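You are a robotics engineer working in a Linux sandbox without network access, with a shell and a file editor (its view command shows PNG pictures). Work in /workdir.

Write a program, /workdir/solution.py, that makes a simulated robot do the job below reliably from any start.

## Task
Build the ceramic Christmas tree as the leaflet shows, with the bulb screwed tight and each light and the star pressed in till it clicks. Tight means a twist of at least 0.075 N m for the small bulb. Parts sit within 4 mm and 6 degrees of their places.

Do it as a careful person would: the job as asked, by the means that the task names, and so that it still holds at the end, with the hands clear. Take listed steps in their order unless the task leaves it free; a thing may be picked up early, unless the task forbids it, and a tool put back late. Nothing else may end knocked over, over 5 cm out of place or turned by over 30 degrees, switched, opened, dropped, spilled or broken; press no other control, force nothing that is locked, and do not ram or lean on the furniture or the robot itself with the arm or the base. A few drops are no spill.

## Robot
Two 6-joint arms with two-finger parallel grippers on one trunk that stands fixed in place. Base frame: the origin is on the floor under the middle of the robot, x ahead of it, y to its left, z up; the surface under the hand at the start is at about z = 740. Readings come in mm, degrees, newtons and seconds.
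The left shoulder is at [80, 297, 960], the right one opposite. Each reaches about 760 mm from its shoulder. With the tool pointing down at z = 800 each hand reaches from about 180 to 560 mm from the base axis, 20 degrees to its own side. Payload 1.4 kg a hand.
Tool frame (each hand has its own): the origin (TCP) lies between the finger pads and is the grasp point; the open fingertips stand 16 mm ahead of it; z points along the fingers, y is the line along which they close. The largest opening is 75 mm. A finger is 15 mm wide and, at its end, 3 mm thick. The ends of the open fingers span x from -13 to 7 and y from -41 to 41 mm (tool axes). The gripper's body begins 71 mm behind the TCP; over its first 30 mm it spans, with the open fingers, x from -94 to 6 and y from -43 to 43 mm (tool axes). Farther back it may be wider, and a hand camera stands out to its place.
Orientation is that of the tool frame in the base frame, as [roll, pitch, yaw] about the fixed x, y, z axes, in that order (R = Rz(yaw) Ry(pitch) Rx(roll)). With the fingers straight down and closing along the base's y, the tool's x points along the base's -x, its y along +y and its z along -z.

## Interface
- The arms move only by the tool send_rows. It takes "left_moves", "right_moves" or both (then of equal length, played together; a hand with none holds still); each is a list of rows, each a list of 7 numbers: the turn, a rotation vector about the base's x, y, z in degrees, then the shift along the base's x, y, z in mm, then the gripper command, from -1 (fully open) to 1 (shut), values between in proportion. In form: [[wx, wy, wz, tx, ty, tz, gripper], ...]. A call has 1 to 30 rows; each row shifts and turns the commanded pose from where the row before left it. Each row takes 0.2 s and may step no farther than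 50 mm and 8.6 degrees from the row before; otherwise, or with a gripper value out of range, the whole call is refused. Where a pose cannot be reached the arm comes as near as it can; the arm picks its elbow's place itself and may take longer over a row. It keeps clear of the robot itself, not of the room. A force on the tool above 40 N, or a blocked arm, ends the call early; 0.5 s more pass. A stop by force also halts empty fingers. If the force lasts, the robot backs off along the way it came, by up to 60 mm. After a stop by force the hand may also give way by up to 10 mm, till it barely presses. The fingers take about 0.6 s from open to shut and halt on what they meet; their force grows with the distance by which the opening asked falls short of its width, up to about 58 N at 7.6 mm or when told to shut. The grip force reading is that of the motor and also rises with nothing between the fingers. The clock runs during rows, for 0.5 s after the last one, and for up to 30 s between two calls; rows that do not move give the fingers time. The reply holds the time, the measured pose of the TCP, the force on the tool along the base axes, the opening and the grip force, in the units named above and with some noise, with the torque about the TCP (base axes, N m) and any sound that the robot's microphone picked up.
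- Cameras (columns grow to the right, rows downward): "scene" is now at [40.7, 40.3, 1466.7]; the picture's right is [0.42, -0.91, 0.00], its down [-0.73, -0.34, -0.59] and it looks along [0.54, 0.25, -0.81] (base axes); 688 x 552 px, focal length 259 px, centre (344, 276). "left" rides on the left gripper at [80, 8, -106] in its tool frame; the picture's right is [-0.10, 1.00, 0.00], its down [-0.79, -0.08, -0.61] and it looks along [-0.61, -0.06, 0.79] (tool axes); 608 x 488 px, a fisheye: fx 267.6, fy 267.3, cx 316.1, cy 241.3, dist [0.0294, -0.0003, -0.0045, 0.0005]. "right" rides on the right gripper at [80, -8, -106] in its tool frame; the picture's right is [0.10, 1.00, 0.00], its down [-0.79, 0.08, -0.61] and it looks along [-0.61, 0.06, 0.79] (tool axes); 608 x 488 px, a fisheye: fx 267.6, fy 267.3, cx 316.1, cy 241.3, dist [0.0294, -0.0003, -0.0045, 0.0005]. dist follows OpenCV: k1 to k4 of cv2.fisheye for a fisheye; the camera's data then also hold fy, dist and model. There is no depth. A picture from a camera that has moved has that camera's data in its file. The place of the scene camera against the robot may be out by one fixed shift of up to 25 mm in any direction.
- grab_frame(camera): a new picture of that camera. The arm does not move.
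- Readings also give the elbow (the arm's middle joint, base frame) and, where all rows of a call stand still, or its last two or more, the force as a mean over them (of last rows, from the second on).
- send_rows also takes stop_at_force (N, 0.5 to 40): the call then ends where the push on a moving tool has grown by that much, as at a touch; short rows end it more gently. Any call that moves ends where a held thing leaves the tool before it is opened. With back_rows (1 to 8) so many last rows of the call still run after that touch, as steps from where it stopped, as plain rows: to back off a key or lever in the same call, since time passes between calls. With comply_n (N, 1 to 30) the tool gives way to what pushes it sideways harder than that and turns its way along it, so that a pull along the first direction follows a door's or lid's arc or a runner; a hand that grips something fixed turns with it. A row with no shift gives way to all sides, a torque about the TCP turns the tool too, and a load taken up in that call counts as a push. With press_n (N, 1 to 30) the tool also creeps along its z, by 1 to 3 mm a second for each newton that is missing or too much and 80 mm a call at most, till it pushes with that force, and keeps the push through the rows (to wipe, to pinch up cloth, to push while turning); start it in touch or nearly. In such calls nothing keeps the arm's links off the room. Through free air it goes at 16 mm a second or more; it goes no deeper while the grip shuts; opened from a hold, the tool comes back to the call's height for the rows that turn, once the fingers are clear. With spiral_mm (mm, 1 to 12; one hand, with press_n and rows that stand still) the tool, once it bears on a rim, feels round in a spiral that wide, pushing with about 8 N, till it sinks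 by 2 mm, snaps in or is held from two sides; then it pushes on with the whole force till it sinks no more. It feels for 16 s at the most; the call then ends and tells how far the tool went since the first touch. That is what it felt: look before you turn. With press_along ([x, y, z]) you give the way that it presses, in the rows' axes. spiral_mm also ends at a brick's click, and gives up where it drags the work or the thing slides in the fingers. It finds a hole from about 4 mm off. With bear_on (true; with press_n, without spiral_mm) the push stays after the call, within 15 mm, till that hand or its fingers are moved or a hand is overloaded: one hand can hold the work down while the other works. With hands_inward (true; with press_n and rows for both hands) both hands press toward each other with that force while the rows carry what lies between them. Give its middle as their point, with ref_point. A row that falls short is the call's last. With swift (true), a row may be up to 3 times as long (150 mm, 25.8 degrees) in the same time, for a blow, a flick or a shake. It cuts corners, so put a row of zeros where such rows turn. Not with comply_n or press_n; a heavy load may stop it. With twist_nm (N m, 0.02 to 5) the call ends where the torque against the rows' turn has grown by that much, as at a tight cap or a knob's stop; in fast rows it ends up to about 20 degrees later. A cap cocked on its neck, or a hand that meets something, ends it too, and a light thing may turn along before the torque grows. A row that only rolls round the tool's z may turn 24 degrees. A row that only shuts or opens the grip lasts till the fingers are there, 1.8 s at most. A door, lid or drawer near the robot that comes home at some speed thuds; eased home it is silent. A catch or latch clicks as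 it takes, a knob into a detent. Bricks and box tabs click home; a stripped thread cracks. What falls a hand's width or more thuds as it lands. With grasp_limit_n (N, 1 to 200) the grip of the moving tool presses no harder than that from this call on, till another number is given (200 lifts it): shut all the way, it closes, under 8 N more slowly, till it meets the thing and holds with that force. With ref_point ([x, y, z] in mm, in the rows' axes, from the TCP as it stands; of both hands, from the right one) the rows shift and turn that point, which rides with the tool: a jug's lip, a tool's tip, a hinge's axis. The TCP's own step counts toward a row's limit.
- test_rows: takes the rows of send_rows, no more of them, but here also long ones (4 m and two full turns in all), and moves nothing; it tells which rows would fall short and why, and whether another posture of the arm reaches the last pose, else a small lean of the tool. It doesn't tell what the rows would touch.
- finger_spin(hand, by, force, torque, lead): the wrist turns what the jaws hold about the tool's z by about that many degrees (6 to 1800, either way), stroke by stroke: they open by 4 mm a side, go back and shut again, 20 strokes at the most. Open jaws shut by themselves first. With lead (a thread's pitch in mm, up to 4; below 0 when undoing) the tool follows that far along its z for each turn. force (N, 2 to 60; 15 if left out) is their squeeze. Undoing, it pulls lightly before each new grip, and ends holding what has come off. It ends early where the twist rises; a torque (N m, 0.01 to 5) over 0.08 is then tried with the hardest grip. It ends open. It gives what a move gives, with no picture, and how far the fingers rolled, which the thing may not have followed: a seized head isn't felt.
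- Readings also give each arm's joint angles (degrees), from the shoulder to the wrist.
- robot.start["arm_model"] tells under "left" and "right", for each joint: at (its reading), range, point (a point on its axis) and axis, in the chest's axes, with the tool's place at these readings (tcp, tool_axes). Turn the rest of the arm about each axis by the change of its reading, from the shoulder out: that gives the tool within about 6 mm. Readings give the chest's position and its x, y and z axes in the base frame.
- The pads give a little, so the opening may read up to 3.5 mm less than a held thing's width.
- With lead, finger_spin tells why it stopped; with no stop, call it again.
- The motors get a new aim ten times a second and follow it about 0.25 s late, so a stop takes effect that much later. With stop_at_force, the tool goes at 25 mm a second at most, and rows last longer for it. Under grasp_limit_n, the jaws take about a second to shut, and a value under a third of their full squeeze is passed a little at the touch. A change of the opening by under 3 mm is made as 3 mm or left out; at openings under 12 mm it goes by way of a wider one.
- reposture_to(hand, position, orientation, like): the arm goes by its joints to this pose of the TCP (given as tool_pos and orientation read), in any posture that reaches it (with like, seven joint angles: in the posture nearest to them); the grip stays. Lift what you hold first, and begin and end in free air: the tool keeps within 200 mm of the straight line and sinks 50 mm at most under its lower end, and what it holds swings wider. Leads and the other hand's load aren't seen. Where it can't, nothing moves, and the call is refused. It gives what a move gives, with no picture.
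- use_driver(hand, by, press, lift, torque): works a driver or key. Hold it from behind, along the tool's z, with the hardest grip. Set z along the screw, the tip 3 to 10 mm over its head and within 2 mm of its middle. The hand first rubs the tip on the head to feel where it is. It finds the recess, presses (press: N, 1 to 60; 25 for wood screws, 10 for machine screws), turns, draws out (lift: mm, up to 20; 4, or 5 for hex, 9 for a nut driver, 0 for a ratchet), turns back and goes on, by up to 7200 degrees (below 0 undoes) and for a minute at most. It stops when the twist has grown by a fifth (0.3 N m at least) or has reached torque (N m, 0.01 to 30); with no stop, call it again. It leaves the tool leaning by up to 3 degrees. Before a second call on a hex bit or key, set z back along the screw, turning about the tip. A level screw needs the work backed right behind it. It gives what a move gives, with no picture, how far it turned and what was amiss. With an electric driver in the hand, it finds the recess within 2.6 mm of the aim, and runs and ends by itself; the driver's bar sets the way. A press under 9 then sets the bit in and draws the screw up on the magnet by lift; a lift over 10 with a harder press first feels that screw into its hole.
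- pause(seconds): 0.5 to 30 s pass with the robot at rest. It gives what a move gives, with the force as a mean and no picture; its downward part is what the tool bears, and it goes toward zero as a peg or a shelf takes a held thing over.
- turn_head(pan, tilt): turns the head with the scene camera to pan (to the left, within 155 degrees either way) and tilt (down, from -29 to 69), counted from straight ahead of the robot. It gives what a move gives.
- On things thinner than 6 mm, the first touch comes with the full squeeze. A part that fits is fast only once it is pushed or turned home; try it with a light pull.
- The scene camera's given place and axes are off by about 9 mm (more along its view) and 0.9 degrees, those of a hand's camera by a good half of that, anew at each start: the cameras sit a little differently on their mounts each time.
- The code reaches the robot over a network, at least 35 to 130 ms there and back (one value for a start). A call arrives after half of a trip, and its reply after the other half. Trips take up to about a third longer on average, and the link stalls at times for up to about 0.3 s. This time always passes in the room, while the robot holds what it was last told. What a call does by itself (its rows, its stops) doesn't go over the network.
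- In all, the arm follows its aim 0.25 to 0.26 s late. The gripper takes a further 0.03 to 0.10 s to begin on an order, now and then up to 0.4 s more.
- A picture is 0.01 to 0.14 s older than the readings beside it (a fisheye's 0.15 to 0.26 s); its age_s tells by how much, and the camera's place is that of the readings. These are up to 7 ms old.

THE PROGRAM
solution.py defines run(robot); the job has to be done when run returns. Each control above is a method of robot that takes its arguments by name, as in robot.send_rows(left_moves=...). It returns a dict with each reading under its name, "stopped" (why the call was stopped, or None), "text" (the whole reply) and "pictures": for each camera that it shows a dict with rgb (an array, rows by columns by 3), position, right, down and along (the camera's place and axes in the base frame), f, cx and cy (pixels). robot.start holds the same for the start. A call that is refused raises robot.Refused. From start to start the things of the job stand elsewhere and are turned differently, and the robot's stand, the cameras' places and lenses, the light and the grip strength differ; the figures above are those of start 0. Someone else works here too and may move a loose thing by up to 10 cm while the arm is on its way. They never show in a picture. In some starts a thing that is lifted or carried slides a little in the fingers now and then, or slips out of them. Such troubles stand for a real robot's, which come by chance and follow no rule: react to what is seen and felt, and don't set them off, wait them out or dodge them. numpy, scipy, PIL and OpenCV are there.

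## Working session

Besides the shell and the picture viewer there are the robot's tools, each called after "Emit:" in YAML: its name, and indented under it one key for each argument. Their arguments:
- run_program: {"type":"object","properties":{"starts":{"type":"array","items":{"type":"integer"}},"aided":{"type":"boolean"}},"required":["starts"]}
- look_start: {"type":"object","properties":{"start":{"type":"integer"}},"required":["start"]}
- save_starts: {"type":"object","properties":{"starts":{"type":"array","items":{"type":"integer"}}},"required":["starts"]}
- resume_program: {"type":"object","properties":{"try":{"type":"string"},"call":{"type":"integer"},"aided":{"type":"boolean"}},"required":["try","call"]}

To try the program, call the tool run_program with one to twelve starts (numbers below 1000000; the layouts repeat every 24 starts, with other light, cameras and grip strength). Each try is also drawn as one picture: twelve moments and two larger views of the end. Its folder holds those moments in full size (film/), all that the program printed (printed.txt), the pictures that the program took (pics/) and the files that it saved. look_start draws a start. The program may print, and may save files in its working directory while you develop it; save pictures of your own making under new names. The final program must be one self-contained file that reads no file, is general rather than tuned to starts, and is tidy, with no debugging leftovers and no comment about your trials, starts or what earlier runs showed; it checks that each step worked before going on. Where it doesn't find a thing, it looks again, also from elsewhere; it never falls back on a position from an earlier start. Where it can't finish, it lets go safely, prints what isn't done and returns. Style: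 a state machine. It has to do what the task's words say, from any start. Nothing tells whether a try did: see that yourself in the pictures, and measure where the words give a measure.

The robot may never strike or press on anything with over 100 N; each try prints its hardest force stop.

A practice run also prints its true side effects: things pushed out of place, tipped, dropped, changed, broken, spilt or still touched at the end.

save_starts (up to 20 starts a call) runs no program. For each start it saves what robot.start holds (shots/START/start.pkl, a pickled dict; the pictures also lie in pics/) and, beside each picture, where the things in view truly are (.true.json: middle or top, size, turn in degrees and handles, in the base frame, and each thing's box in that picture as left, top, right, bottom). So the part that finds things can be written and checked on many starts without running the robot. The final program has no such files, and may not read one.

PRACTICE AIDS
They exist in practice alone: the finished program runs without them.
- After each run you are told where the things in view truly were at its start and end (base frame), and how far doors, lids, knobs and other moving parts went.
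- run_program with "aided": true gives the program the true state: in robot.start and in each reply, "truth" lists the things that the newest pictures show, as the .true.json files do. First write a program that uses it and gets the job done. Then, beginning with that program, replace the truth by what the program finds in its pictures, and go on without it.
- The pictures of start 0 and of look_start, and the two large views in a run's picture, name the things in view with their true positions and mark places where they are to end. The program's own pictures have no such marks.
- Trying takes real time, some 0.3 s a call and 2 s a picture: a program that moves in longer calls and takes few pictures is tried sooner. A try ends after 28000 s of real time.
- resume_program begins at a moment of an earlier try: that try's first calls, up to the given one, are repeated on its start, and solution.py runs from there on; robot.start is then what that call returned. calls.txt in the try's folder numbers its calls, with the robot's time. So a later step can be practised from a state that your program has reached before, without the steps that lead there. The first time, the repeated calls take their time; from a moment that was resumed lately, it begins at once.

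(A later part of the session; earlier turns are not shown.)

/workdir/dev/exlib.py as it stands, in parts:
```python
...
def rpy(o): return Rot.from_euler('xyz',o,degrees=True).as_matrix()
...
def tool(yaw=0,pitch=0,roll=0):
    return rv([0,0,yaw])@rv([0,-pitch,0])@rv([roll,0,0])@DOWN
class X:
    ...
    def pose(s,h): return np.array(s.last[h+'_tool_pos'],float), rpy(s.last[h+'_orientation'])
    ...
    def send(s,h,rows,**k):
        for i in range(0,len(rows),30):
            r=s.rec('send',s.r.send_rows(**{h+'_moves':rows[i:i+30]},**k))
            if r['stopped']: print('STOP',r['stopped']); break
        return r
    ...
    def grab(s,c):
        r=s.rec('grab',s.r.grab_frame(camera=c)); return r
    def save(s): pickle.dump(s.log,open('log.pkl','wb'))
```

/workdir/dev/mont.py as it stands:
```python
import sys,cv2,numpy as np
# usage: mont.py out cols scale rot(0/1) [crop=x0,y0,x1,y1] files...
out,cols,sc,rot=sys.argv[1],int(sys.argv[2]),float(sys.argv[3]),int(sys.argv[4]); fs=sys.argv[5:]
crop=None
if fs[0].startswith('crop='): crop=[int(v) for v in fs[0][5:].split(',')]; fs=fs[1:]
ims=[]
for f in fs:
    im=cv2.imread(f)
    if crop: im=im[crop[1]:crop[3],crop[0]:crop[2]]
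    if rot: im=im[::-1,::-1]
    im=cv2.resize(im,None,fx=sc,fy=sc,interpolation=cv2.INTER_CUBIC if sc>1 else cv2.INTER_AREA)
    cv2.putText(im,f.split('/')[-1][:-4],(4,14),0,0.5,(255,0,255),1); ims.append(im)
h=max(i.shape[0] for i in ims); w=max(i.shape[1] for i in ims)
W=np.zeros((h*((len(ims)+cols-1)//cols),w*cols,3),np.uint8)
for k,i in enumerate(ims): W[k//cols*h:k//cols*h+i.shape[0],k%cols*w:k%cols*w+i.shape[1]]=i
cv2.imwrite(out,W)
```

View /tmp/a.png

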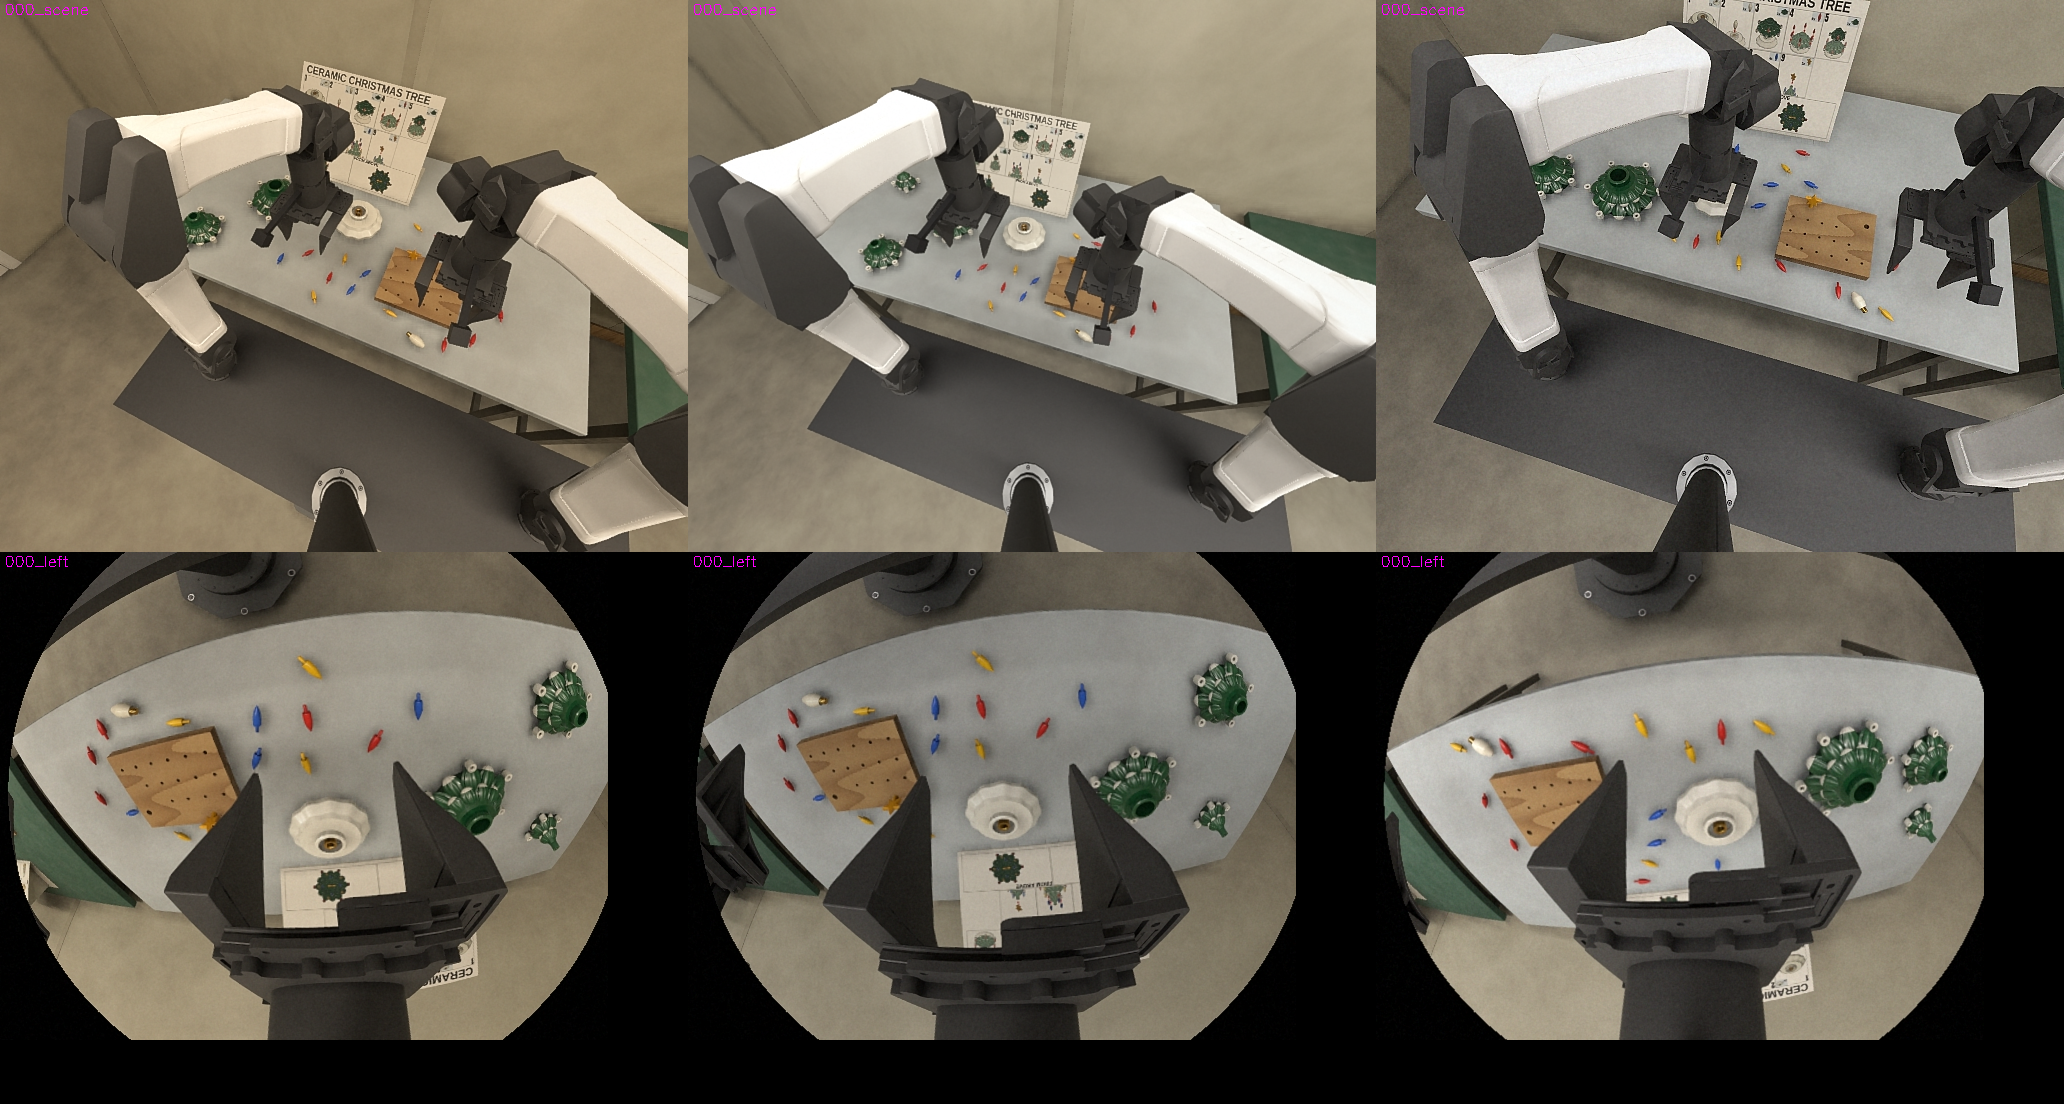

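```bash
cd /workdir; cat > dev/kin.py <<'E'
import numpy as np
from scipy.spatial.transform import Rotation as Rot
def skew(a): return np.array([[0,-a[2],a[1]],[a[2],0,-a[0]],[-a[1],a[0],0.]])
def rod(a,t):
    K=skew(a); return np.eye(3)+np.sin(t)*K+(1-np.cos(t))*K@K
J=[0,1,3,4,5,6]
class Kin:
    def __init__(s,start,h):
        m=start['arm_model'][h]; C=np.array(start['chest axes']).T; c=np.array(start['chest position'])
        C=np.eye(3)
        s.at=np.array(m['at'])[J]; s.rng=np.array(m['range'])[J]
        s.pt=np.array(m['point'])[J]@C.T+c; s.ax=np.array(m['axis'])[J]@C.T; s.ax/=np.linalg.norm(s.ax,axis=1)[:,None]
        s.p0=C@np.array(m['tcp'])+c; s.R0=Rot.from_matrix(C@np.array(m['tool_axes']).T).as_matrix()
    def chain(s,q):
        R=np.eye(3); t=np.zeros(3); P=[];A=[]
        for i in range(6):
            P.append(R@s.pt[i]+t); A.append(R@s.ax[i])
            Ri=rod(s.ax[i],np.radians(q[i]-s.at[i])); t=t+R@(s.pt[i]-Ri@s.pt[i]); R=R@Ri
        return R@s.p0+t,R@s.R0,np.array(P),np.array(A)
    def fk(s,q): return s.chain(q)[:2]
    def jac(s,q):
        p,R,P,A=s.chain(q); return p,R,np.vstack([np.cross(A,p-P).T*np.pi/180,A.T])
    def ik(s,p,R,q0,n=40):
        q=np.array(q0,float); W=np.array([1,1,1,4,4,4.])
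        for _ in range(n):
            p1,R1,Jm=s.jac(q); e=np.r_[p-p1,Rot.from_matrix(R@R1.T).as_rotvec(degrees=True)]*W
            if np.abs(e).max()<1e-3: break
            Jm=Jm*W[:,None]; dq=np.linalg.solve(Jm.T@Jm+1e-2*np.eye(6),Jm.T@e); dq*=min(1,20/np.abs(dq).max())
            q=np.clip(q+dq,s.rng[:,0],s.rng[:,1])
        return q,np.linalg.norm(e)
E
cat > /tmp/t.py <<'E'
import sys; sys.path.insert(0,'dev')
from kin import *; from exlib import *
np.set_printoptions(precision=2,suppress=True,linewidth=150)
st=pickle.load(open('shots/0/start.pkl','rb')); log=pickle.load(open('runs/004_start0/log.pkl','rb'))
K=Kin(st,'left')
for tag,r,pics in log:
    if tag=='send':
        q=np.array(r['left_joint angles'])[J]; p,R=K.fk(q); Rm=rpy(r['left_orientation']); pm=np.array(r['left_tool_pos'])
        print(pm-p,Rot.from_matrix(Rm@R.T).as_rotvec(degrees=True),K.ik(pm,Rm,q)[0]-q)
    elif 'left' in pics:
        c=pics['left']; print('    cam',Rm.T@(c['position']-pm),Rm.T@c['along'],Rm.T@c['right'],c['age_s'])
for h in ['left','right']:
    K=Kin(st,h); p,R,P,A=K.chain([0,0,90,90,90,0]); print(p,R,P,A,sep='\n')
for i in [0,2,26,15,39]:
    st=pickle.load(open(f'shots/{i}/start.pkl','rb'))
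    for h in ['left','right']:
        c=st['pictures'][h]; Rm=rpy(st[h+'_orientation']); pm=np.array(st[h+'_tool_pos']); print(i,h,Rm.T@(c['position']-pm),Rm.T@c['along'],Rm.T@c['right'],Kin(st,h).fk([0,0,90,90,90,0])[0])
E
python3 /tmp/t.py
```

```text
[-0.46 -0.18  0.29] [ 0.04 -0.01  0.04] [ 0.08 -0.09  0.03  0.07  0.09  0.08]
[-0.2  -0.22 -0.07] [ 0.02 -0.05 -0.03] [ 0.06 -0.07  0.1  -0.07  0.03  0.01]
    cam [  78.92    7.91 -105.26] [-0.61 -0.06  0.79] [-0.1  1.   0. ] 0.184
[-0.25  0.21  0.47] [ 0.01 -0.05  0.05] [-0.01 -0.1   0.03  0.02  0.04  0.01]
    cam [  77.74    7.27 -102.86] [-0.62 -0.06  0.78] [-0.1  1.   0. ] 0.182
[-0.29 -0.38  0.03] [-0.05 -0.   -0.02] [ 0.04 -0.06  0.07 -0.02 -0.01  0.05]
    cam [  79.22    8.24 -104.58] [-0.61 -0.06  0.79] [-0.1  1.   0. ] 0.179
[-0.08  0.13  0.41] [-0.04 -0.12  0.02] [-0.02 -0.06  0.09 -0.15 -0.02  0.05]
    cam [  79.34    8.24 -105.12] [-0.61 -0.07  0.79] [-0.1   1.    0.01] 0.186
[-0.5  -0.28 -0.2 ] [0.01 0.06 0.06] [ 0.07 -0.04  0.05  0.07  0.13  0.05]
    cam [  80.2     7.41 -106.29] [-0.61 -0.05  0.79] [-0.1   1.   -0.01] 0.204
[0.07 0.35 0.11] [ 0.02 -0.08  0.05] [-0.03 -0.01  0.06 -0.12  0.03 -0.02]
    cam [  79.57    8.05 -105.31] [-0.61 -0.06  0.79] [-0.1   1.    0.01] 0.182
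[-0.12 -0.23  0.18] [-0.05 -0.03 -0.01] [ 0.01 -0.07  0.07 -0.04 -0.05  0.  ]
    cam [  81.24    7.85 -107.42] [-0.6  -0.06  0.8 ] [-0.1  1.   0. ] 0.18
[-0.21  0.16 -0.3 ] [-0.02  0.06 -0.01] [-0.03  0.03  0.03  0.   -0.03 -0.03]
    cam [  78.86    7.2  -105.57] [-0.61 -0.06  0.79] [-0.1  1.  -0. ] 0.201
[0.28 0.11 0.09] [ 0.   -0.04 -0.  ] [-0.01  0.03 -0.07  0.    0.01 -0.02]
[-0.29 -0.23 -0.18] [-0.07  0.01 -0.1 ] [ 0.   -0.05  0.13 -0.04 -0.06 -0.1 ]
    cam [  79.19    8.82 -105.79] [-0.61 -0.06  0.79] [-0.1   0.99  0.  ] 0.175
[-0.36  0.09  0.56] [0.03 0.06 0.  ] [-0.02 -0.   -0.12  0.13  0.06 -0.02]
    cam [  80.41    7.55 -106.13] [-0.6  -0.06  0.8 ] [-0.1  1.   0. ] 0.187
[0.13 0.05 0.54] [ 0.  0. -0.] [ 0.01  0.19 -0.5  -0.1   0.    0.01]
    cam [  79.22    7.01 -105.84] [-0.61 -0.06  0.79] [-0.1  1.  -0. ] 0.197
[-0.01  0.13  0.28] [ 0.05 -0.05 -0.1 ] [-0.01 -0.14  0.18 -0.12 -0.01 -0.11]
[ 281.06  300.03 1043.65]
[[-1. -0.  0.]
 [-0.  1. -0.]
 [-0. -0. -1.]]
[[  60.    300.    919.1 ]
 [  79.97  299.95  960.  ]
 [  80.01  300.   1224.01]
 [ 325.02  299.98 1284.03]
 [ 364.56  300.   1209.97]
 [ 324.97  299.96 1174.73]]
[[ 0.  0. -1.]
 [ 0.  1.  0.]
 [ 0.  1. -0.]
 [ 0.  1.  0.]
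 [ 1. -0. -0.]
 [-0.  0.  1.]]
[ 281.02 -300.   1043.69]
[[-1. -0.  0.]
 [-0.  1.  0.]
 [-0.  0. -1.]]
[[  60.   -300.    919.1 ]
 [  80.01 -299.94  960.  ]
 [  79.98 -299.94 1223.97]
 [ 324.99 -299.93 1284.01]
 [ 364.55 -300.03 1209.99]
 [ 325.01 -300.01 1174.71]]
[[ 0.  0.  1.]
 [-0.  1.  0.]
 [-0.  1. -0.]
 [-0.  1. -0.]
 [-1. -0.  0.]
 [ 0.  0. -1.]]
0 left [  79.14    7.3  -105.71] [-0.61 -0.06  0.79] [-0.1  1.  -0. ] [ 281.06  300.03 1043.65]
0 right [  78.62   -8.06 -105.21] [-0.61  0.06  0.79] [0.1 1.  0. ] [ 281.02 -300.   1043.69]
2 left [  79.64    8.07 -105.53] [-0.61 -0.06  0.79] [-0.1  1.   0. ] [ 280.99  300.1  1043.76]
2 right [  79.43   -7.04 -105.4 ] [-0.61  0.06  0.79] [0.1 1.  0. ] [ 281.   -299.93 1043.74]
26 left [  79.43    7.57 -105.63] [-0.61 -0.06  0.79] [-0.1  1.  -0. ] [ 281.05  299.98 1043.9 ]
26 right [  78.74   -7.9  -105.54] [-0.61  0.06  0.79] [ 0.1  1.  -0. ] [ 280.96 -299.99 1043.89]
15 left [  81.28    7.82 -104.5 ] [-0.61 -0.06  0.79] [-0.1  1.   0. ] [ 280.85  300.13 1043.62]
15 right [  79.95   -8.19 -105.45] [-0.61  0.06  0.79] [0.1 1.  0. ] [ 280.86 -299.9  1043.62]
39 left [  79.44    7.71 -106.06] [-0.61 -0.06  0.79] [-0.1  1.  -0. ] [ 281.22  300.04 1043.84]
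39 right [  79.92   -8.29 -105.67] [-0.61  0.06  0.79] [ 0.1  1.  -0. ] [ 281.13 -299.95 1043.81]
```

```bash
cd /workdir; cat >> dev/exlib.py <<'E'
class Y(X):
    """tracks the commanded pose"""
    def __init__(s,robot):
        X.__init__(s,robot); s.cmd={h:s.pose(h) for h in ('left','right')}
        s.K={h:Kin(robot.start,h) for h in ('left','right')} if 'arm_model' in robot.start else None
    def to(s,h,p,R,step=30,ang=6,still=2,quiet=False,**k):
        p0,R0=s.cmd[h]; p=np.array(p,float); d=p-p0; w=Rot.from_matrix(R@R0.T).as_rotvec(degrees=True)
        n=int(max(1,np.ceil(np.linalg.norm(d)/step),np.ceil(np.linalg.norm(w)/ang)))
        rows=[[*map(float,w/n),*map(float,d/n),s.g[h]]]*n+[[0,0,0,0,0,0,s.g[h]]]*still
        r=s.send(h,rows,**k); s.cmd[h]=(p,R)
        s.log[-1][1]['cmd']=(h,p,R)
        p1,R1=s.pose(h)
        if r['stopped']: s.cmd[h]=(p1,R1)
        if not quiet: print('to',h,np.round(p,1),'err',np.round(p1-p,1),np.round(Rot.from_matrix(R1@R.T).as_rotvec(degrees=True),1),'F',r.get(h+'_ft_force'),'q',r.get(h+'_joint angles'),'t',r['time_s'])
        return r
    def q(s,h): return np.array(s.last[h+'_joint angles'])[J]
    def ok(s,h,p,R):
        q,e=s.K[h].ik(np.array(p,float),R,s.q(h)); return e<0.1 and np.all(q>s.K[h].rng[:,0]+3) and np.all(q<s.K[h].rng[:,1]-3) and q[2]>15
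E
cat dev/kin.py dev/exlib.py > solution.py; cat >> solution.py <<'E'
def run(robot):
    x=Y(robot); rng=np.random.default_rng(1)
    # friction steps
    h='left'; p=np.array([400,250,900.]); R=tool(0,30)
    x.to(h,p,R)
    for ax in range(3):
        for sg,n in ((1,8),(-1,16),(1,8)):
            for i in range(n):
                p=p+np.eye(3)[ax]*sg*1.5; x.to(h,p,R,still=1,quiet=True)
    for i in range(4): x.to(h,p,R,still=4)
    # leaflet
    x.to(h,[600,200,900],tool(0,60)); x.grab(h)
    x.to(h,[660,200,890],tool(0,62)); x.grab(h)
    x.to(h,[660,300,900],tool(0,62)); x.grab(h)
    x.to(h,[400,400,1000],tool(0,30))
    for h,park in (('right',[300,-350,1000]),('left',[400,400,1000])):
        n=0
        while n<30:
            yaw=(35 if h=='right' else -40)+rng.uniform(-70,70); R=tool(yaw,rng.uniform(-15,55),rng.uniform(-25,25))
            look=R@np.array([-0.2,0,1]); look/=np.linalg.norm(look)
            cam=np.array([400,0,760])+rng.normal(size=3)*[30,30,0]-look*rng.uniform(190,300)
            p=cam-R@np.array([80,0,-106])
            if p[2]<850 or cam[2]<880 or not x.ok(h,p,R): continue
            p0=x.cmd[h][0]
            x.to(h,p,R,still=3); x.grab(h); n+=1
        x.to(h,park,tool(0,20))
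    x.save()
E
```

```text
(no output)
```

Emit:
run_program:
  starts: [0,24]

```text
start 0: the program ran to its end; ended at 314 s after 230 calls; force stops 0; side effects: none; picture: runs/006_start0/film.png
truly, at the start (base frame, mm): tree base middle [464.0, 243.0, 763.0], turned -87.0 degrees; large tree tier middle [435.0, 441.0, 776.0], turned -180.0 degrees; middle tree tier middle [317.0, 671.0, 773.0], turned 151.0 degrees; small tree tier middle [595.0, 642.0, 781.0], turned -55.0 degrees; small bulb middle [274.0, -16.0, 751.0], turned -138.0 degrees; red peg light middle [292.0, -171.0, 746.0], turned -46.0 degrees; red peg light middle [588.0, -11.0, 746.0], turned -21.0 degrees; red peg light middle [282.0, 133.0, 746.0], turned -61.0 degrees; red peg light middle [391.0, 132.0, 746.0], turned -155.0 degrees; red peg light middle [507.0, -215.0, 746.0], turned 58.0 degrees; yellow peg light middle [264.0, 220.0, 746.0], turned -22.0 degrees; yellow peg light middle [577.0, 218.0, 746.0], turned -156.0 degrees; yellow peg light middle [478.0, 112.0, 746.0], turned 149.0 degrees; yellow peg light middle [368.0, -179.0, 746.0], turned 52.0 degrees; yellow peg light middle [543.0, 124.0, 746.0], turned -164.0 degrees; blue peg light middle [340.0, 228.0, 746.0], turned -150.0 degrees
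truly, at the end (base frame, mm): tree base middle [464.0, 243.0, 763.0], turned -87.0 degrees; large tree tier middle [435.0, 441.0, 776.0], turned -180.0 degrees; middle tree tier middle [317.0, 671.0, 773.0], turned 151.0 degrees; small tree tier middle [595.0, 642.0, 781.0], turned -55.0 degrees; small bulb middle [274.0, -16.0, 751.0], turned -138.0 degrees; red peg light middle [292.0, -171.0, 746.0], turned -46.0 degrees; red peg light middle [588.0, -11.0, 746.0], turned -21.0 degrees; red peg light middle [658.0, -122.0, 746.0], turned -170.0 degrees; red peg light middle [282.0, 133.0, 746.0], turned -61.0 degrees; red peg light middle [391.0, 132.0, 746.0], turned -155.0 degrees; red peg light middle [507.0, -215.0, 746.0], turned 58.0 degrees; yellow peg light middle [264.0, 220.0, 746.0], turned -22.0 degrees; yellow peg light middle [577.0, 218.0, 746.0], turned -156.0 degrees; yellow peg light middle [478.0, 112.0, 746.0], turned 149.0 degrees; yellow peg light middle [368.0, -179.0, 746.0], turned 52.0 degrees; yellow peg light middle [543.0, 124.0, 746.0], turned -164.0 degrees
, -18.1] t 249.5
to left [409.9  14.  867.1] err [ 1.3 -3.6  1. ] [-0.6  0.1 -0.9] F [-1.6, 1.2, -0.7] q [46.3, 33.0, 0.0, 89.8, 36.0, 117.0, 33.8] t 252.8
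to left [411.9 106.9 877.8] err [ 2.7 -0.8  1. ] [ 0.4 -0.3  0.8] F [-0.4, 1.0, 1.0] q [16.9, 15.4, 0.0, 119.4, 16.5, 47.9, -62.2] t 257.2
to left [403.8  10.5 864.5] err [ 1.1 -3.9  2.4] [-0.4 -0.1 -0.6] F [-1.0, 0.8, -0.4] q [36.8, 26.4, 0.0, 101.2, 24.2, 89.9, 39.6] t 261.7
to left [349.5  81.9 892.8] err [-0.4  0.2 -1.5] [0.7 0.8 1. ] F [0.9, -0.4, 0.2] q [30.2, -0.6, 0.0, 135.2, 3.2, 71.7, -13.3] t 265.0
to left [412.6  82.3 938.7] err [ 0.1 -4.3  2. ] [-0.6  0.1  0.6] F [-1.5, 0.6, -0.6] q [28.0, 25.0, 0.0, 83.1, 55.1, 72.1, -29.7] t 267.3
to left [341.1 -15.9 873.9] err [-0.4 -4.6  0.4] [-0.5  0.6 -0.7] F [0.2, -0.4, 0.5] q [61.2, 33.7, 0.0, 90.1, 46.5, 135.1, 57.1] t 271.2
to left [384.6 -24.5 872.1] err [ 3.8 -2.3  1.8] [ 0.2 -0.4  0.7] F [-2.5, 0.8, -0.8] q [35.7, 31.1, 0.0, 94.3, 29.6, 53.9, -43.4] t 276.0
to left [405.1  88.3 925.5] err [ 0.8 -4.8 -0.7] [-0.2  0.5  0.3] F [-0.1, 0.0, -1.0] q [25.0, 31.2, 0.0, 77.6, 69.0, 58.7, -74.2] t 278.3
to left [339.8 -62.2 925.5] err [ 1.1 -5.1  2.5] [-0.8  0.4 -0.5] F [-1.0, 1.6, -0.3] q [56.5, 40.7, 0.0, 60.7, 72.0, 114.8, 75.6] t 283.8
to left [371.   53.1 881.3] err [ 0.  -1.6 -1.3] [0.3 0.7 0.7] F [0.2, -1.4, -1.3] q [35.1, 7.2, 0.0, 130.4, -1.8, 83.7, 8.2] t 287.1
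to left [371.  -28.7 927.8] err [ 1.3 -6.7  2.3] [-0.9 -0.   0.4] F [-0.7, 1.6, 0.3] q [47.9, 52.5, 0.0, 39.2, 82.2, 93.9, 5.1] t 290.1
to left [374.4 103.6 902.8] err [ 0.2 -1.4 -2.3] [0.7 0.7 0.8] F [0.4, 0.0, 0.1] q [25.3, 1.2, 0.0, 130.0, 10.4, 65.4, -38.0] t 293.2
to left [326.1  37.  869. ] err [-0.5 -2.6 -1.8] [ 0.3  0.6 -0.5] F [-1.2, 1.0, 0.2] q [40.4, 5.2, 0.0, 134.9, -0.4, 71.1, -34.8] t 295.1
to left [401.    5.6 889.7] err [ 4.2 -2.8  1. ] [ 0.3 -0.5  0.8] F [-1.8, 1.3, 0.2] q [31.4, 34.4, 0.0, 83.6, 44.2, 54.8, -37.7] t 297.4
to left [304.3 -30.  911.9] err [ 1.  -5.1  0.7] [-0.7  0.5 -0.5] F [-0.7, 2.4, -0.7] q [59.3, 41.8, 0.0, 63.3, 75.2, 113.6, 41.2] t 301.4
to left [378.    9.7 866.9] err [-0.6 -3.1 -2.9] [ 0.4  1.1 -0.5] F [1.5, -1.6, 0.1] q [52.3, 38.6, 0.0, 82.0, 52.8, 127.0, 53.0] t 303.7
to left [299.3 -62.7 859.1] err [ 4.8 -3.3  2.2] [-0.4 -0.9  0.7] F [-0.4, 1.7, 0.0] q [68.0, 46.3, 0.0, 71.7, 59.4, 112.4, -38.7] t 308.8
to left [ 400.  400. 1000.] err [ 4.3 -0.3  1. ] [ 1.  -0.2 -0.4] F [-2.2, -0.8, -0.5] q [-16.4, 10.0, 0.0, 88.8, 61.5, 85.2, -16.2] t 313.7

start 24: the program ran to its end; ended at 310 s after 230 calls; force stops 0; side effects: none; picture: runs/006_start24/film.png
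truly, at the start (base frame, mm): tree base middle [464.0, 243.0, 763.0], turned -87.0 degrees; large tree tier middle [435.0, 441.0, 776.0], turned -180.0 degrees; middle tree tier middle [317.0, 671.0, 773.0], turned 151.0 degrees; small tree tier middle [595.0, 642.0, 781.0], turned -55.0 degrees; small bulb middle [274.0, -16.0, 751.0], turned -138.0 degrees; red peg light middle [292.0, -171.0, 746.0], turned -46.0 degrees; red peg light middle [588.0, -11.0, 746.0], turned -21.0 degrees; red peg light middle [658.0, -122.0, 746.0], turned -170.0 degrees; red peg light middle [282.0, 133.0, 746.0], turned -61.0 degrees; red peg light middle [391.0, 132.0, 746.0], turned -155.0 degrees; red peg light middle [507.0, -215.0, 746.0], turned 58.0 degrees; yellow peg light middle [264.0, 220.0, 746.0], turned -22.0 degrees; yellow peg light middle [577.0, 218.0, 746.0], turned -156.0 degrees; yellow peg light middle [478.0, 112.0, 746.0], turned 149.0 degrees; yellow peg light middle [368.0, -179.0, 746.0], turned 52.0 degrees; yellow peg light middle [543.0, 124.0, 746.0], turned -164.0 degrees
truly, at the end (base frame, mm): tree base middle [464.0, 243.0, 763.0], turned -87.0 degrees; large tree tier middle [435.0, 441.0, 776.0], turned -180.0 degrees; middle tree tier middle [317.0, 671.0, 773.0], turned 151.0 degrees; small tree tier middle [595.0, 642.0, 781.0], turned -55.0 degrees; small bulb middle [274.0, -16.0, 751.0], turned -138.0 degrees; red peg light middle [292.0, -171.0, 746.0], turned -46.0 degrees; red peg light middle [588.0, -11.0, 746.0], turned -21.0 degrees; red peg light middle [658.0, -122.0, 746.0], turned -170.0 degrees; red peg light middle [282.0, 133.0, 746.0], turned -61.0 degrees; red peg light middle [391.0, 132.0, 746.0], turned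 -155.0 degrees; red peg light middle [507.0, -215.0, 746.0], turned 58.0 degrees; yellow peg light middle [264.0, 220.0, 746.0], turned -22.0 degrees; yellow peg light middle [577.0, 218.0, 746.0], turned -156.0 degrees; yellow peg light middle [478.0, 112.0, 746.0], turned 149.0 degrees; yellow peg light middle [368.0, -179.0, 746.0], turned 52.0 degrees; yellow peg light middle [543.0, 124.0, 746.0], turned -164.0 degrees
118.9, 49.3] t 248.7
to left [462.4  13.1 875.2] err [3.2 0.  1.4] [ 0.2 -0.4  0.6] F [-1.7, 1.0, 0.5] q [30.6, 36.2, 0.0, 83.6, 31.4, 71.0, -18.7] t 252.0
to left [409.9  14.  867.1] err [ 3.2 -4.   0.4] [-0.5  0.1 -0.8] F [-1.4, 1.8, 0.1] q [46.1, 33.4, 0.0, 89.3, 36.1, 117.0, 33.6] t 255.3
to left [411.9 106.9 877.8] err [ 5.1 -0.5  0.5] [ 0.3 -0.4  0.8] F [-1.2, 0.9, 0.7] q [16.7, 15.9, 0.0, 118.9, 16.6, 47.7, -62.5] t 259.6
to left [403.8  10.5 864.5] err [ 2.6 -0.8  2. ] [-0.5 -0.3 -0.6] F [-1.3, 0.7, -0.6] q [36.3, 26.2, 0.0, 101.7, 23.7, 89.6, 39.1] t 264.1
to left [349.5  81.9 892.8] err [-0.6 -0.2 -3.4] [0.7 0.7 0.7] F [1.1, -1.1, 0.6] q [30.2, -0.3, 0.0, 135.6, 2.7, 71.5, -13.5] t 267.4
to left [412.6  82.3 938.7] err [ 0.1 -4.7  1.5] [-0.5 -0.4  0.2] F [-1.2, 1.9, -0.2] q [28.1, 24.7, 0.0, 83.6, 54.6, 72.3, -30.0] t 269.8
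to left [341.1 -15.9 873.9] err [ 0.  -3.3 -0.1] [-0.4  0.5 -0.8] F [-0.5, 0.4, 0.3] q [61.1, 33.5, 0.0, 90.7, 46.0, 135.2, 56.7] t 273.7
to left [384.6 -24.5 872.1] err [ 5.4 -1.7  0.2] [ 0.1 -0.5  0.7] F [-1.5, 0.6, -0.7] q [35.5, 31.4, 0.0, 94.3, 29.3, 53.8, -43.6] t 278.4
to left [405.1  88.3 925.5] err [ 2.8 -4.3  0.1] [-0.4  0.3  0.5] F [-1.4, 0.4, -1.0] q [24.7, 31.3, 0.0, 77.4, 69.0, 58.5, -74.4] t 280.8
to left [339.8 -62.2 925.5] err [ 2.6 -5.7  0.8] [-0.6  0.2 -0.6] F [-1.2, 2.2, -0.6] q [56.5, 41.0, 0.0, 60.6, 71.7, 115.1, 75.4] t 286.3
to left [371.   53.1 881.3] err [ 1.8 -0.5 -2.2] [0.7 0.6 0.6] F [0.7, -0.6, 0.3] q [34.8, 7.5, 0.0, 130.2, -1.7, 83.5, 7.7] t 289.6
to left [371.  -28.7 927.8] err [ 2.6 -5.9  2.3] [-0.7  0.1  0.2] F [-1.5, 0.6, 0.2] q [47.8, 53.1, 0.0, 38.0, 83.0, 93.9, 4.7] t 292.6
to left [374.4 103.6 902.8] err [ 3.1  0.2 -2.2] [0.8 1.  0.7] F [0.5, -0.2, -0.5] q [24.7, 1.9, 0.0, 129.2, 11.1, 65.0, -38.5] t 295.7
to left [326.1  37.  869. ] err [-0.1 -1.9  0.6] [ 0.2  0.5 -0.6] F [-0.6, 0.7, 0.6] q [40.2, 4.8, 0.0, 134.7, 0.1, 70.9, -35.1] t 297.6
to left [401.    5.6 889.7] err [ 5.  -0.3 -0.6] [ 0.6 -0.4  0.6] F [-2.5, 1.3, -0.9] q [31.1, 34.7, 0.0, 83.3, 44.8, 54.8, -38.4] t 299.9
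to left [304.3 -30.  911.9] err [ 2.9 -2.6  0.8] [-0.3  0.5 -0.5] F [-1.0, 0.9, -0.9] q [59.1, 41.8, 0.0, 63.5, 75.3, 113.8, 40.9] t 304.1
to left [378.    9.7 866.9] err [ 2.  -2.2 -2. ] [ 0.2  1.3 -0.6] F [1.0, -2.0, -0.4] q [52.0, 38.5, 0.0, 81.9, 52.5, 126.8, 52.4] t 306.4
to left [ 400.  400. 1000.] err [ 7.  -3.2 -0.9] [ 0.5 -0.4  0.5] F [-2.3, -0.9, 0.0] q [-16.1, 10.4, 0.0, 88.8, 61.1, 85.0, -14.9] t 310.3
```

```bash
cd /workdir; cat > /tmp/t.py <<'E'
import sys; sys.path.insert(0,'dev')
from kin import *; from exlib import *
np.set_printoptions(precision=2,suppress=True,linewidth=170)
st=pickle.load(open('shots/0/start.pkl','rb')); log=pickle.load(open('runs/006_start0/log.pkl','rb'))
Ks={h:Kin(st,h) for h in ['left','right']}
i=0; prev=None
for tag,r,pics in log:
    if tag=='send' and 'cmd' in r:
        h,p,R=r['cmd']; K=Ks[h]
        q=np.array(r[h+'_joint angles'])[J]; qc=K.ik(p,R,q)[0]; pm=np.array(r[h+'_tool_pos'])
        if i<34 or 64<i<101 and i%2==0 or 105<i<125: print(i,p.round(1),pm-p,q-qc, (qc-prev).round(1) if i>100 else '')
        prev=qc
        i+=1
E
python3 /tmp/t.py; ls runs/006_start0/pics | head -16;
```

```text
0 [400. 250. 900.] [-2.1 -1.   1.4] [-0.03 -0.08 -0.44  0.97 -0.61 -0.36] 
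1 [401.5 250.  900. ] [-3.  -1.  -0.4] [ 0.02  0.   -0.11  0.86 -0.58 -0.32] 
2 [403. 250. 900.] [-3.1 -0.6 -0.5] [-0.04 -0.01 -0.08  0.85 -0.56 -0.27] 
3 [404.5 250.  900. ] [-3.1 -0.3 -0.4] [-0.09 -0.03 -0.05  0.84 -0.53 -0.23] 
4 [406. 250. 900.] [-3.4 -0.8 -0.3] [ 0.06 -0.14 -0.02  0.82 -0.51 -0.19] 
5 [407.5 250.  900. ] [-3.4 -0.2 -1.4] [-0.1  -0.06  0.11  0.61 -0.49 -0.15] 
6 [409. 250. 900.] [-3.6 -0.7 -1.3] [-0.05 -0.07  0.15  0.69 -0.47 -0.11] 
7 [410.5 250.  900. ] [-3.8 -0.5 -1.3] [-0.01 -0.08  0.18  0.67 -0.44 -0.07] 
8 [412. 250. 900.] [-2.  -0.9  0.1] [ 0.04 -0.09 -0.18  0.65 -0.42 -0.04] 
9 [410.5 250.  900. ] [-1.2 -0.7 -0.3] [-0.11  0.22 -0.32  0.67 -0.44 -0.07] 
10 [409. 250. 900.] [-0.9 -0.8 -0.4] [-0.05  0.23 -0.35  0.69 -0.47 -0.11] 
11 [407.5 250.  900. ] [-0.9 -1.1 -0.5] [ 0.    0.34 -0.39  0.61 -0.49 -0.15] 
12 [406. 250. 900.] [-1.  -0.9 -0.7] [-0.04  0.36 -0.32  0.62 -0.51 -0.19] 
13 [404.5 250.  900. ] [-1.1 -1.  -0.9] [-0.09  0.27 -0.35  0.64 -0.53 -0.13] 
14 [403. 250. 900.] [-1.2 -0.8 -0.8] [-0.04  0.29 -0.28  0.55 -0.56 -0.17] 
15 [401.5 250.  900. ] [-0.4 -0.9 -0.6] [-0.08  0.4  -0.41  0.56 -0.58 -0.32] 
16 [400. 250. 900.] [-0.3 -0.5 -0.4] [-0.13  0.32 -0.44  0.57 -0.61 -0.36] 
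17 [398.5 250.  900. ] [-0.8 -0.3 -0.5] [-0.18  0.24 -0.27  0.57 -0.63 -0.4 ] 
18 [397. 250. 900.] [-1.3 -0.1 -0.5] [-0.13  0.05 -0.19  0.48 -0.65 -0.44] 
19 [395.5 250.  900. ] [-0.9 -0.1  0. ] [-0.18  0.07 -0.21  0.48 -0.58 -0.49] 
20 [394. 250. 900.] [-0.3 -0.8  0.2] [-0.03  0.29 -0.44  0.48 -0.5  -0.43] 
21 [392.5 250.  900. ] [-0.3 -0.7 -0.3] [-0.08  0.31 -0.36  0.48 -0.53 -0.47] 
22 [391. 250. 900.] [-0.1 -0.5  0.2] [-0.13  0.23 -0.38  0.47 -0.55 -0.52] 
23 [389.5 250.  900. ] [-0.9 -0.6 -0.6] [-0.08  0.25 -0.2   0.37 -0.58 -0.46] 
24 [388. 250. 900.] [-0.4 -0.4 -0.7] [-0.13  0.27 -0.21  0.36 -0.6  -0.51] 
25 [389.5 250.  900. ] [-1.8 -0.7 -0.8] [ 0.02 -0.05  0.    0.37 -0.48 -0.36] 
26 [391. 250. 900.] [-2.2 -0.2 -0.4] [-0.03 -0.17  0.12  0.37 -0.45 -0.32] 
27 [392.5 250.  900. ] [-3.1 -0.5 -0.9] [ 0.02 -0.19  0.24  0.48 -0.43 -0.27] 
28 [394. 250. 900.] [-3.1 -0.2 -0.5] [-0.03 -0.31  0.26  0.48 -0.4  -0.23] 
29 [395.5 250.  900. ] [-3.1 -0.1 -1.2] [-0.08 -0.13  0.19  0.48 -0.38 -0.19] 
30 [397. 250. 900.] [-2.8 -0.1 -0.4] [-0.03 -0.15  0.11  0.48 -0.35 -0.14] 
31 [398.5 250.  900. ] [-2.5 -0.7 -0.6] [ 0.02 -0.06  0.03  0.47 -0.33 -0.1 ] 
32 [400. 250. 900.] [-2.4 -0.6  0.1] [-0.03 -0.18  0.06  0.57 -0.31 -0.06] 
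33 [400.  251.5 900. ] [-2.2 -0.5 -0.2] [ 0.05 -0.12 -0.    0.59 -0.16  0.19] 
66 [400. 250. 903.] [-0.3  1.1 -2.6] [-0.03  0.27  0.23 -0.26  0.39  0.54] 
68 [400. 250. 906.] [ 1.1  0.6 -1.6] [-0.03  0.22  0.31 -0.68  0.39  0.54] 
70 [400. 250. 909.] [ 0.8  1.  -1.6] [-0.13  0.15  0.29 -0.5   0.39  0.54] 
72 [400. 250. 912.] [ 1.2  0.9 -1.1] [-0.03  0.28  0.09 -0.41  0.39  0.54] 
74 [400. 250. 909.] [0.9 1.  1.2] [-0.13  0.05 -0.31  0.3   0.39  0.54] 
76 [400. 250. 906.] [-1.2  1.1  0.8] [-0.03 -0.08 -0.19  0.72  0.39  0.54] 
78 [400. 250. 903.] [-2.   1.2  0.3] [-0.03 -0.13 -0.07  0.64  0.39  0.54] 
80 [400. 250. 900.] [-1.8  0.2  1.2] [ 0.17 -0.28 -0.14  0.77  0.39  0.54] 
82 [400. 250. 897.] [-1.5  0.9  0.6] [-0.03 -0.14 -0.2   0.59  0.39  0.54] 
84 [400. 250. 894.] [-1.3  1.2  0.8] [-0.03 -0.11 -0.26  0.72  0.39  0.44] 
86 [400. 250. 891.] [-1.1  0.8  1.2] [-0.03 -0.09 -0.31  0.75  0.39  0.54] 
88 [400. 250. 888.] [-2.6  0.7  0.3] [ 0.07 -0.18  0.04  0.68  0.39  0.44] 
90 [400. 250. 891.] [-0.7  0.9 -1. ] [-0.03  0.01  0.19 -0.15  0.39  0.44] 
92 [400. 250. 894.] [ 0.5  0.4 -1.4] [ 0.07  0.19  0.14 -0.48  0.39  0.44] 
94 [400. 250. 897.] [ 0.9  0.3 -1.2] [ 0.07  0.16  0.2  -0.51  0.39  0.44] 
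96 [400. 250. 900.] [ 1.   0.9 -1.2] [-0.03  0.22  0.06 -0.43  0.29  0.44] 
98 [400. 250. 900.] [ 1.   0.4 -1. ] [ 0.07  0.22  0.06 -0.43  0.29  0.44] 
100 [400. 250. 900.] [ 0.8  0.3 -1.2] [ 0.07  0.22  0.06 -0.43  0.29  0.44] 
106 [341.7  63.8 909.2] [ 2.27 -0.57  2.39] [-0.07 -0.42  0.32 -0.57  0.48 -0.85] [-15.3  44.6 -83.6  69.5 -12.2   8.7]
107 [ 324.1 -101.3  867.1] [-0.46 -1.03 -1.81] [ 0.25  0.28 -0.18  0.52  1.02  0.86] [-33.8 -45.8  80.5 -58.4 -48.  -20.4]
108 [395.    5.8 854.8] [ 4.01 -0.75  0.45] [-0.18 -0.13 -0.03 -0.66  0.57  0.56] [  7.6  33.9 -47.2  26.5 -18.  -67.7]
109 [403.3 -94.1 880.3] [ 1.47 -1.18 -1.63] [ 0.02  0.18 -0.15 -0.39  0.65  0.55] [-17.   -3.8   3.9  16.6 -14.9 -31.2]
110 [309.7 -77.7 906.4] [-1.07 -0.92 -1.37] [-0.13  0.13 -0.01  0.35 -0.41 -0.38] [ 23.5 -46.3  54.1 -55.5  41.6  59. ]
111 [344.2 -22.9 905.4] [2.96 1.45 0.41] [ 0.01  0.22 -0.26 -0.54  0.1  -0.84] [ -0.1  22.8 -29.3  23.9   9.5  68.6]
112 [314.7 -19.5 909.6] [-0.7   0.57 -2.61] [ 0.03  0.66 -0.33  0.42 -0.12  0.6 ] [  9.1  -7.8  10.1 -10.5   7.9 -25. ]
113 [353.9  76.1 854.4] [1.15 2.46 0.46] [-0.02  0.15 -0.41 -0.45 -0.29 -0.69] [  7.9  49.3 -65.5  45.9  16.1  21.1]
114 [330.7 -27.1 895. ] [ 1.1  -0.74 -1.59] [ 0.19  0.67 -0.58  0.68  1.    0.64] [ -7.6 -47.1  67.6 -49.6  -6.5  -7.5]
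115 [ 354.4 -113.9  878.4] [3.2  0.41 0.13] [ 0.02  0.04  0.05 -0.89  0.6   0.61] [-26.1   2.9  -2.4   9.5 -39.5 -43.8]
116 [386.3 -76.1 880.4] [ 2.58 -0.29  0.12] [ 0.04 -0.32  0.44 -1.21  0.73  0.97] [ -0.9  12.8 -15.5  10.2 -19.9 -44.5]
117 [304.5   4.1 921.1] [1.74 3.06 1.53] [-0.15 -0.17  0.15 -0.9  -0.63 -0.83] [34.7 -8.3 -0.5  0.6 50.6 35. ]
118 [436.1 -78.1 927.9] [ 3.31 -0.74  1.31] [-0.15  0.4  -1.06  0.23  0.31  0.19] [-33.1  31.1 -50.4  48.4 -41.5 -66.2]
119 [385.1 -38.  881.3] [-0.72 -0.43 -2.24] [-0.09  0.4  -0.13  0.35 -0.55 -0.77] [ 12.6 -25.7  52.6 -57.7  17.1  44.7]
120 [417.5 -39.7 855.3] [ 3.85 -0.21  0.87] [-0.18 -0.04 -0.13 -0.62  0.46  0.66] [ -9.   13.6 -13.7  10.4 -20.  -18.3]
121 [368.2   2.  859.8] [2.81 3.74 2.11] [-0.05 -0.03 -0.16 -0.84 -0.33 -0.64] [ 22.1  -7.1  10.4 -13.7  46.   45.5]
122 [349.4  21.5 893.2] [1.12 2.74 1.07] [-0.07 -0.03 -0.31 -0.26 -0.48  0.2 ] [  5.3  15.  -33.2  37.9   4.3  -1.7]
123 [434.9 -67.8 877.8] [3.62 0.16 2.26] [ 0.05  0.55 -1.78  0.65  0.65 -0.39] [-30.9  16.5 -24.7  19.4 -31.3  30. ]
124 [391.4 -91.5 911.3] [-0.74 -0.59 -1.24] [ 0.02  0.3  -0.39  0.52  0.31  0.76] [ -1.1 -43.   61.7 -42.1 -19.7 -87.1]
000_left.json
000_left.png
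000_right.json
000_right.png
000_scene.json
000_scene.png
123_left.json
123_left.png
125_left.json
125_left.png
127_left.json
127_left.png
131_right.json
131_right.png
134_right.json
134_right.png
```

```bash
cd /workdir; p=runs/006_start0/pics; python3 dev/mont.py /tmp/a.png 3 1.1 1 $p/123_left.png $p/125_left.png $p/127_left.png $p/131_right.png $p/134_right.png runs/006_start24/pics/134_right.png
```

```text
(no output)
```

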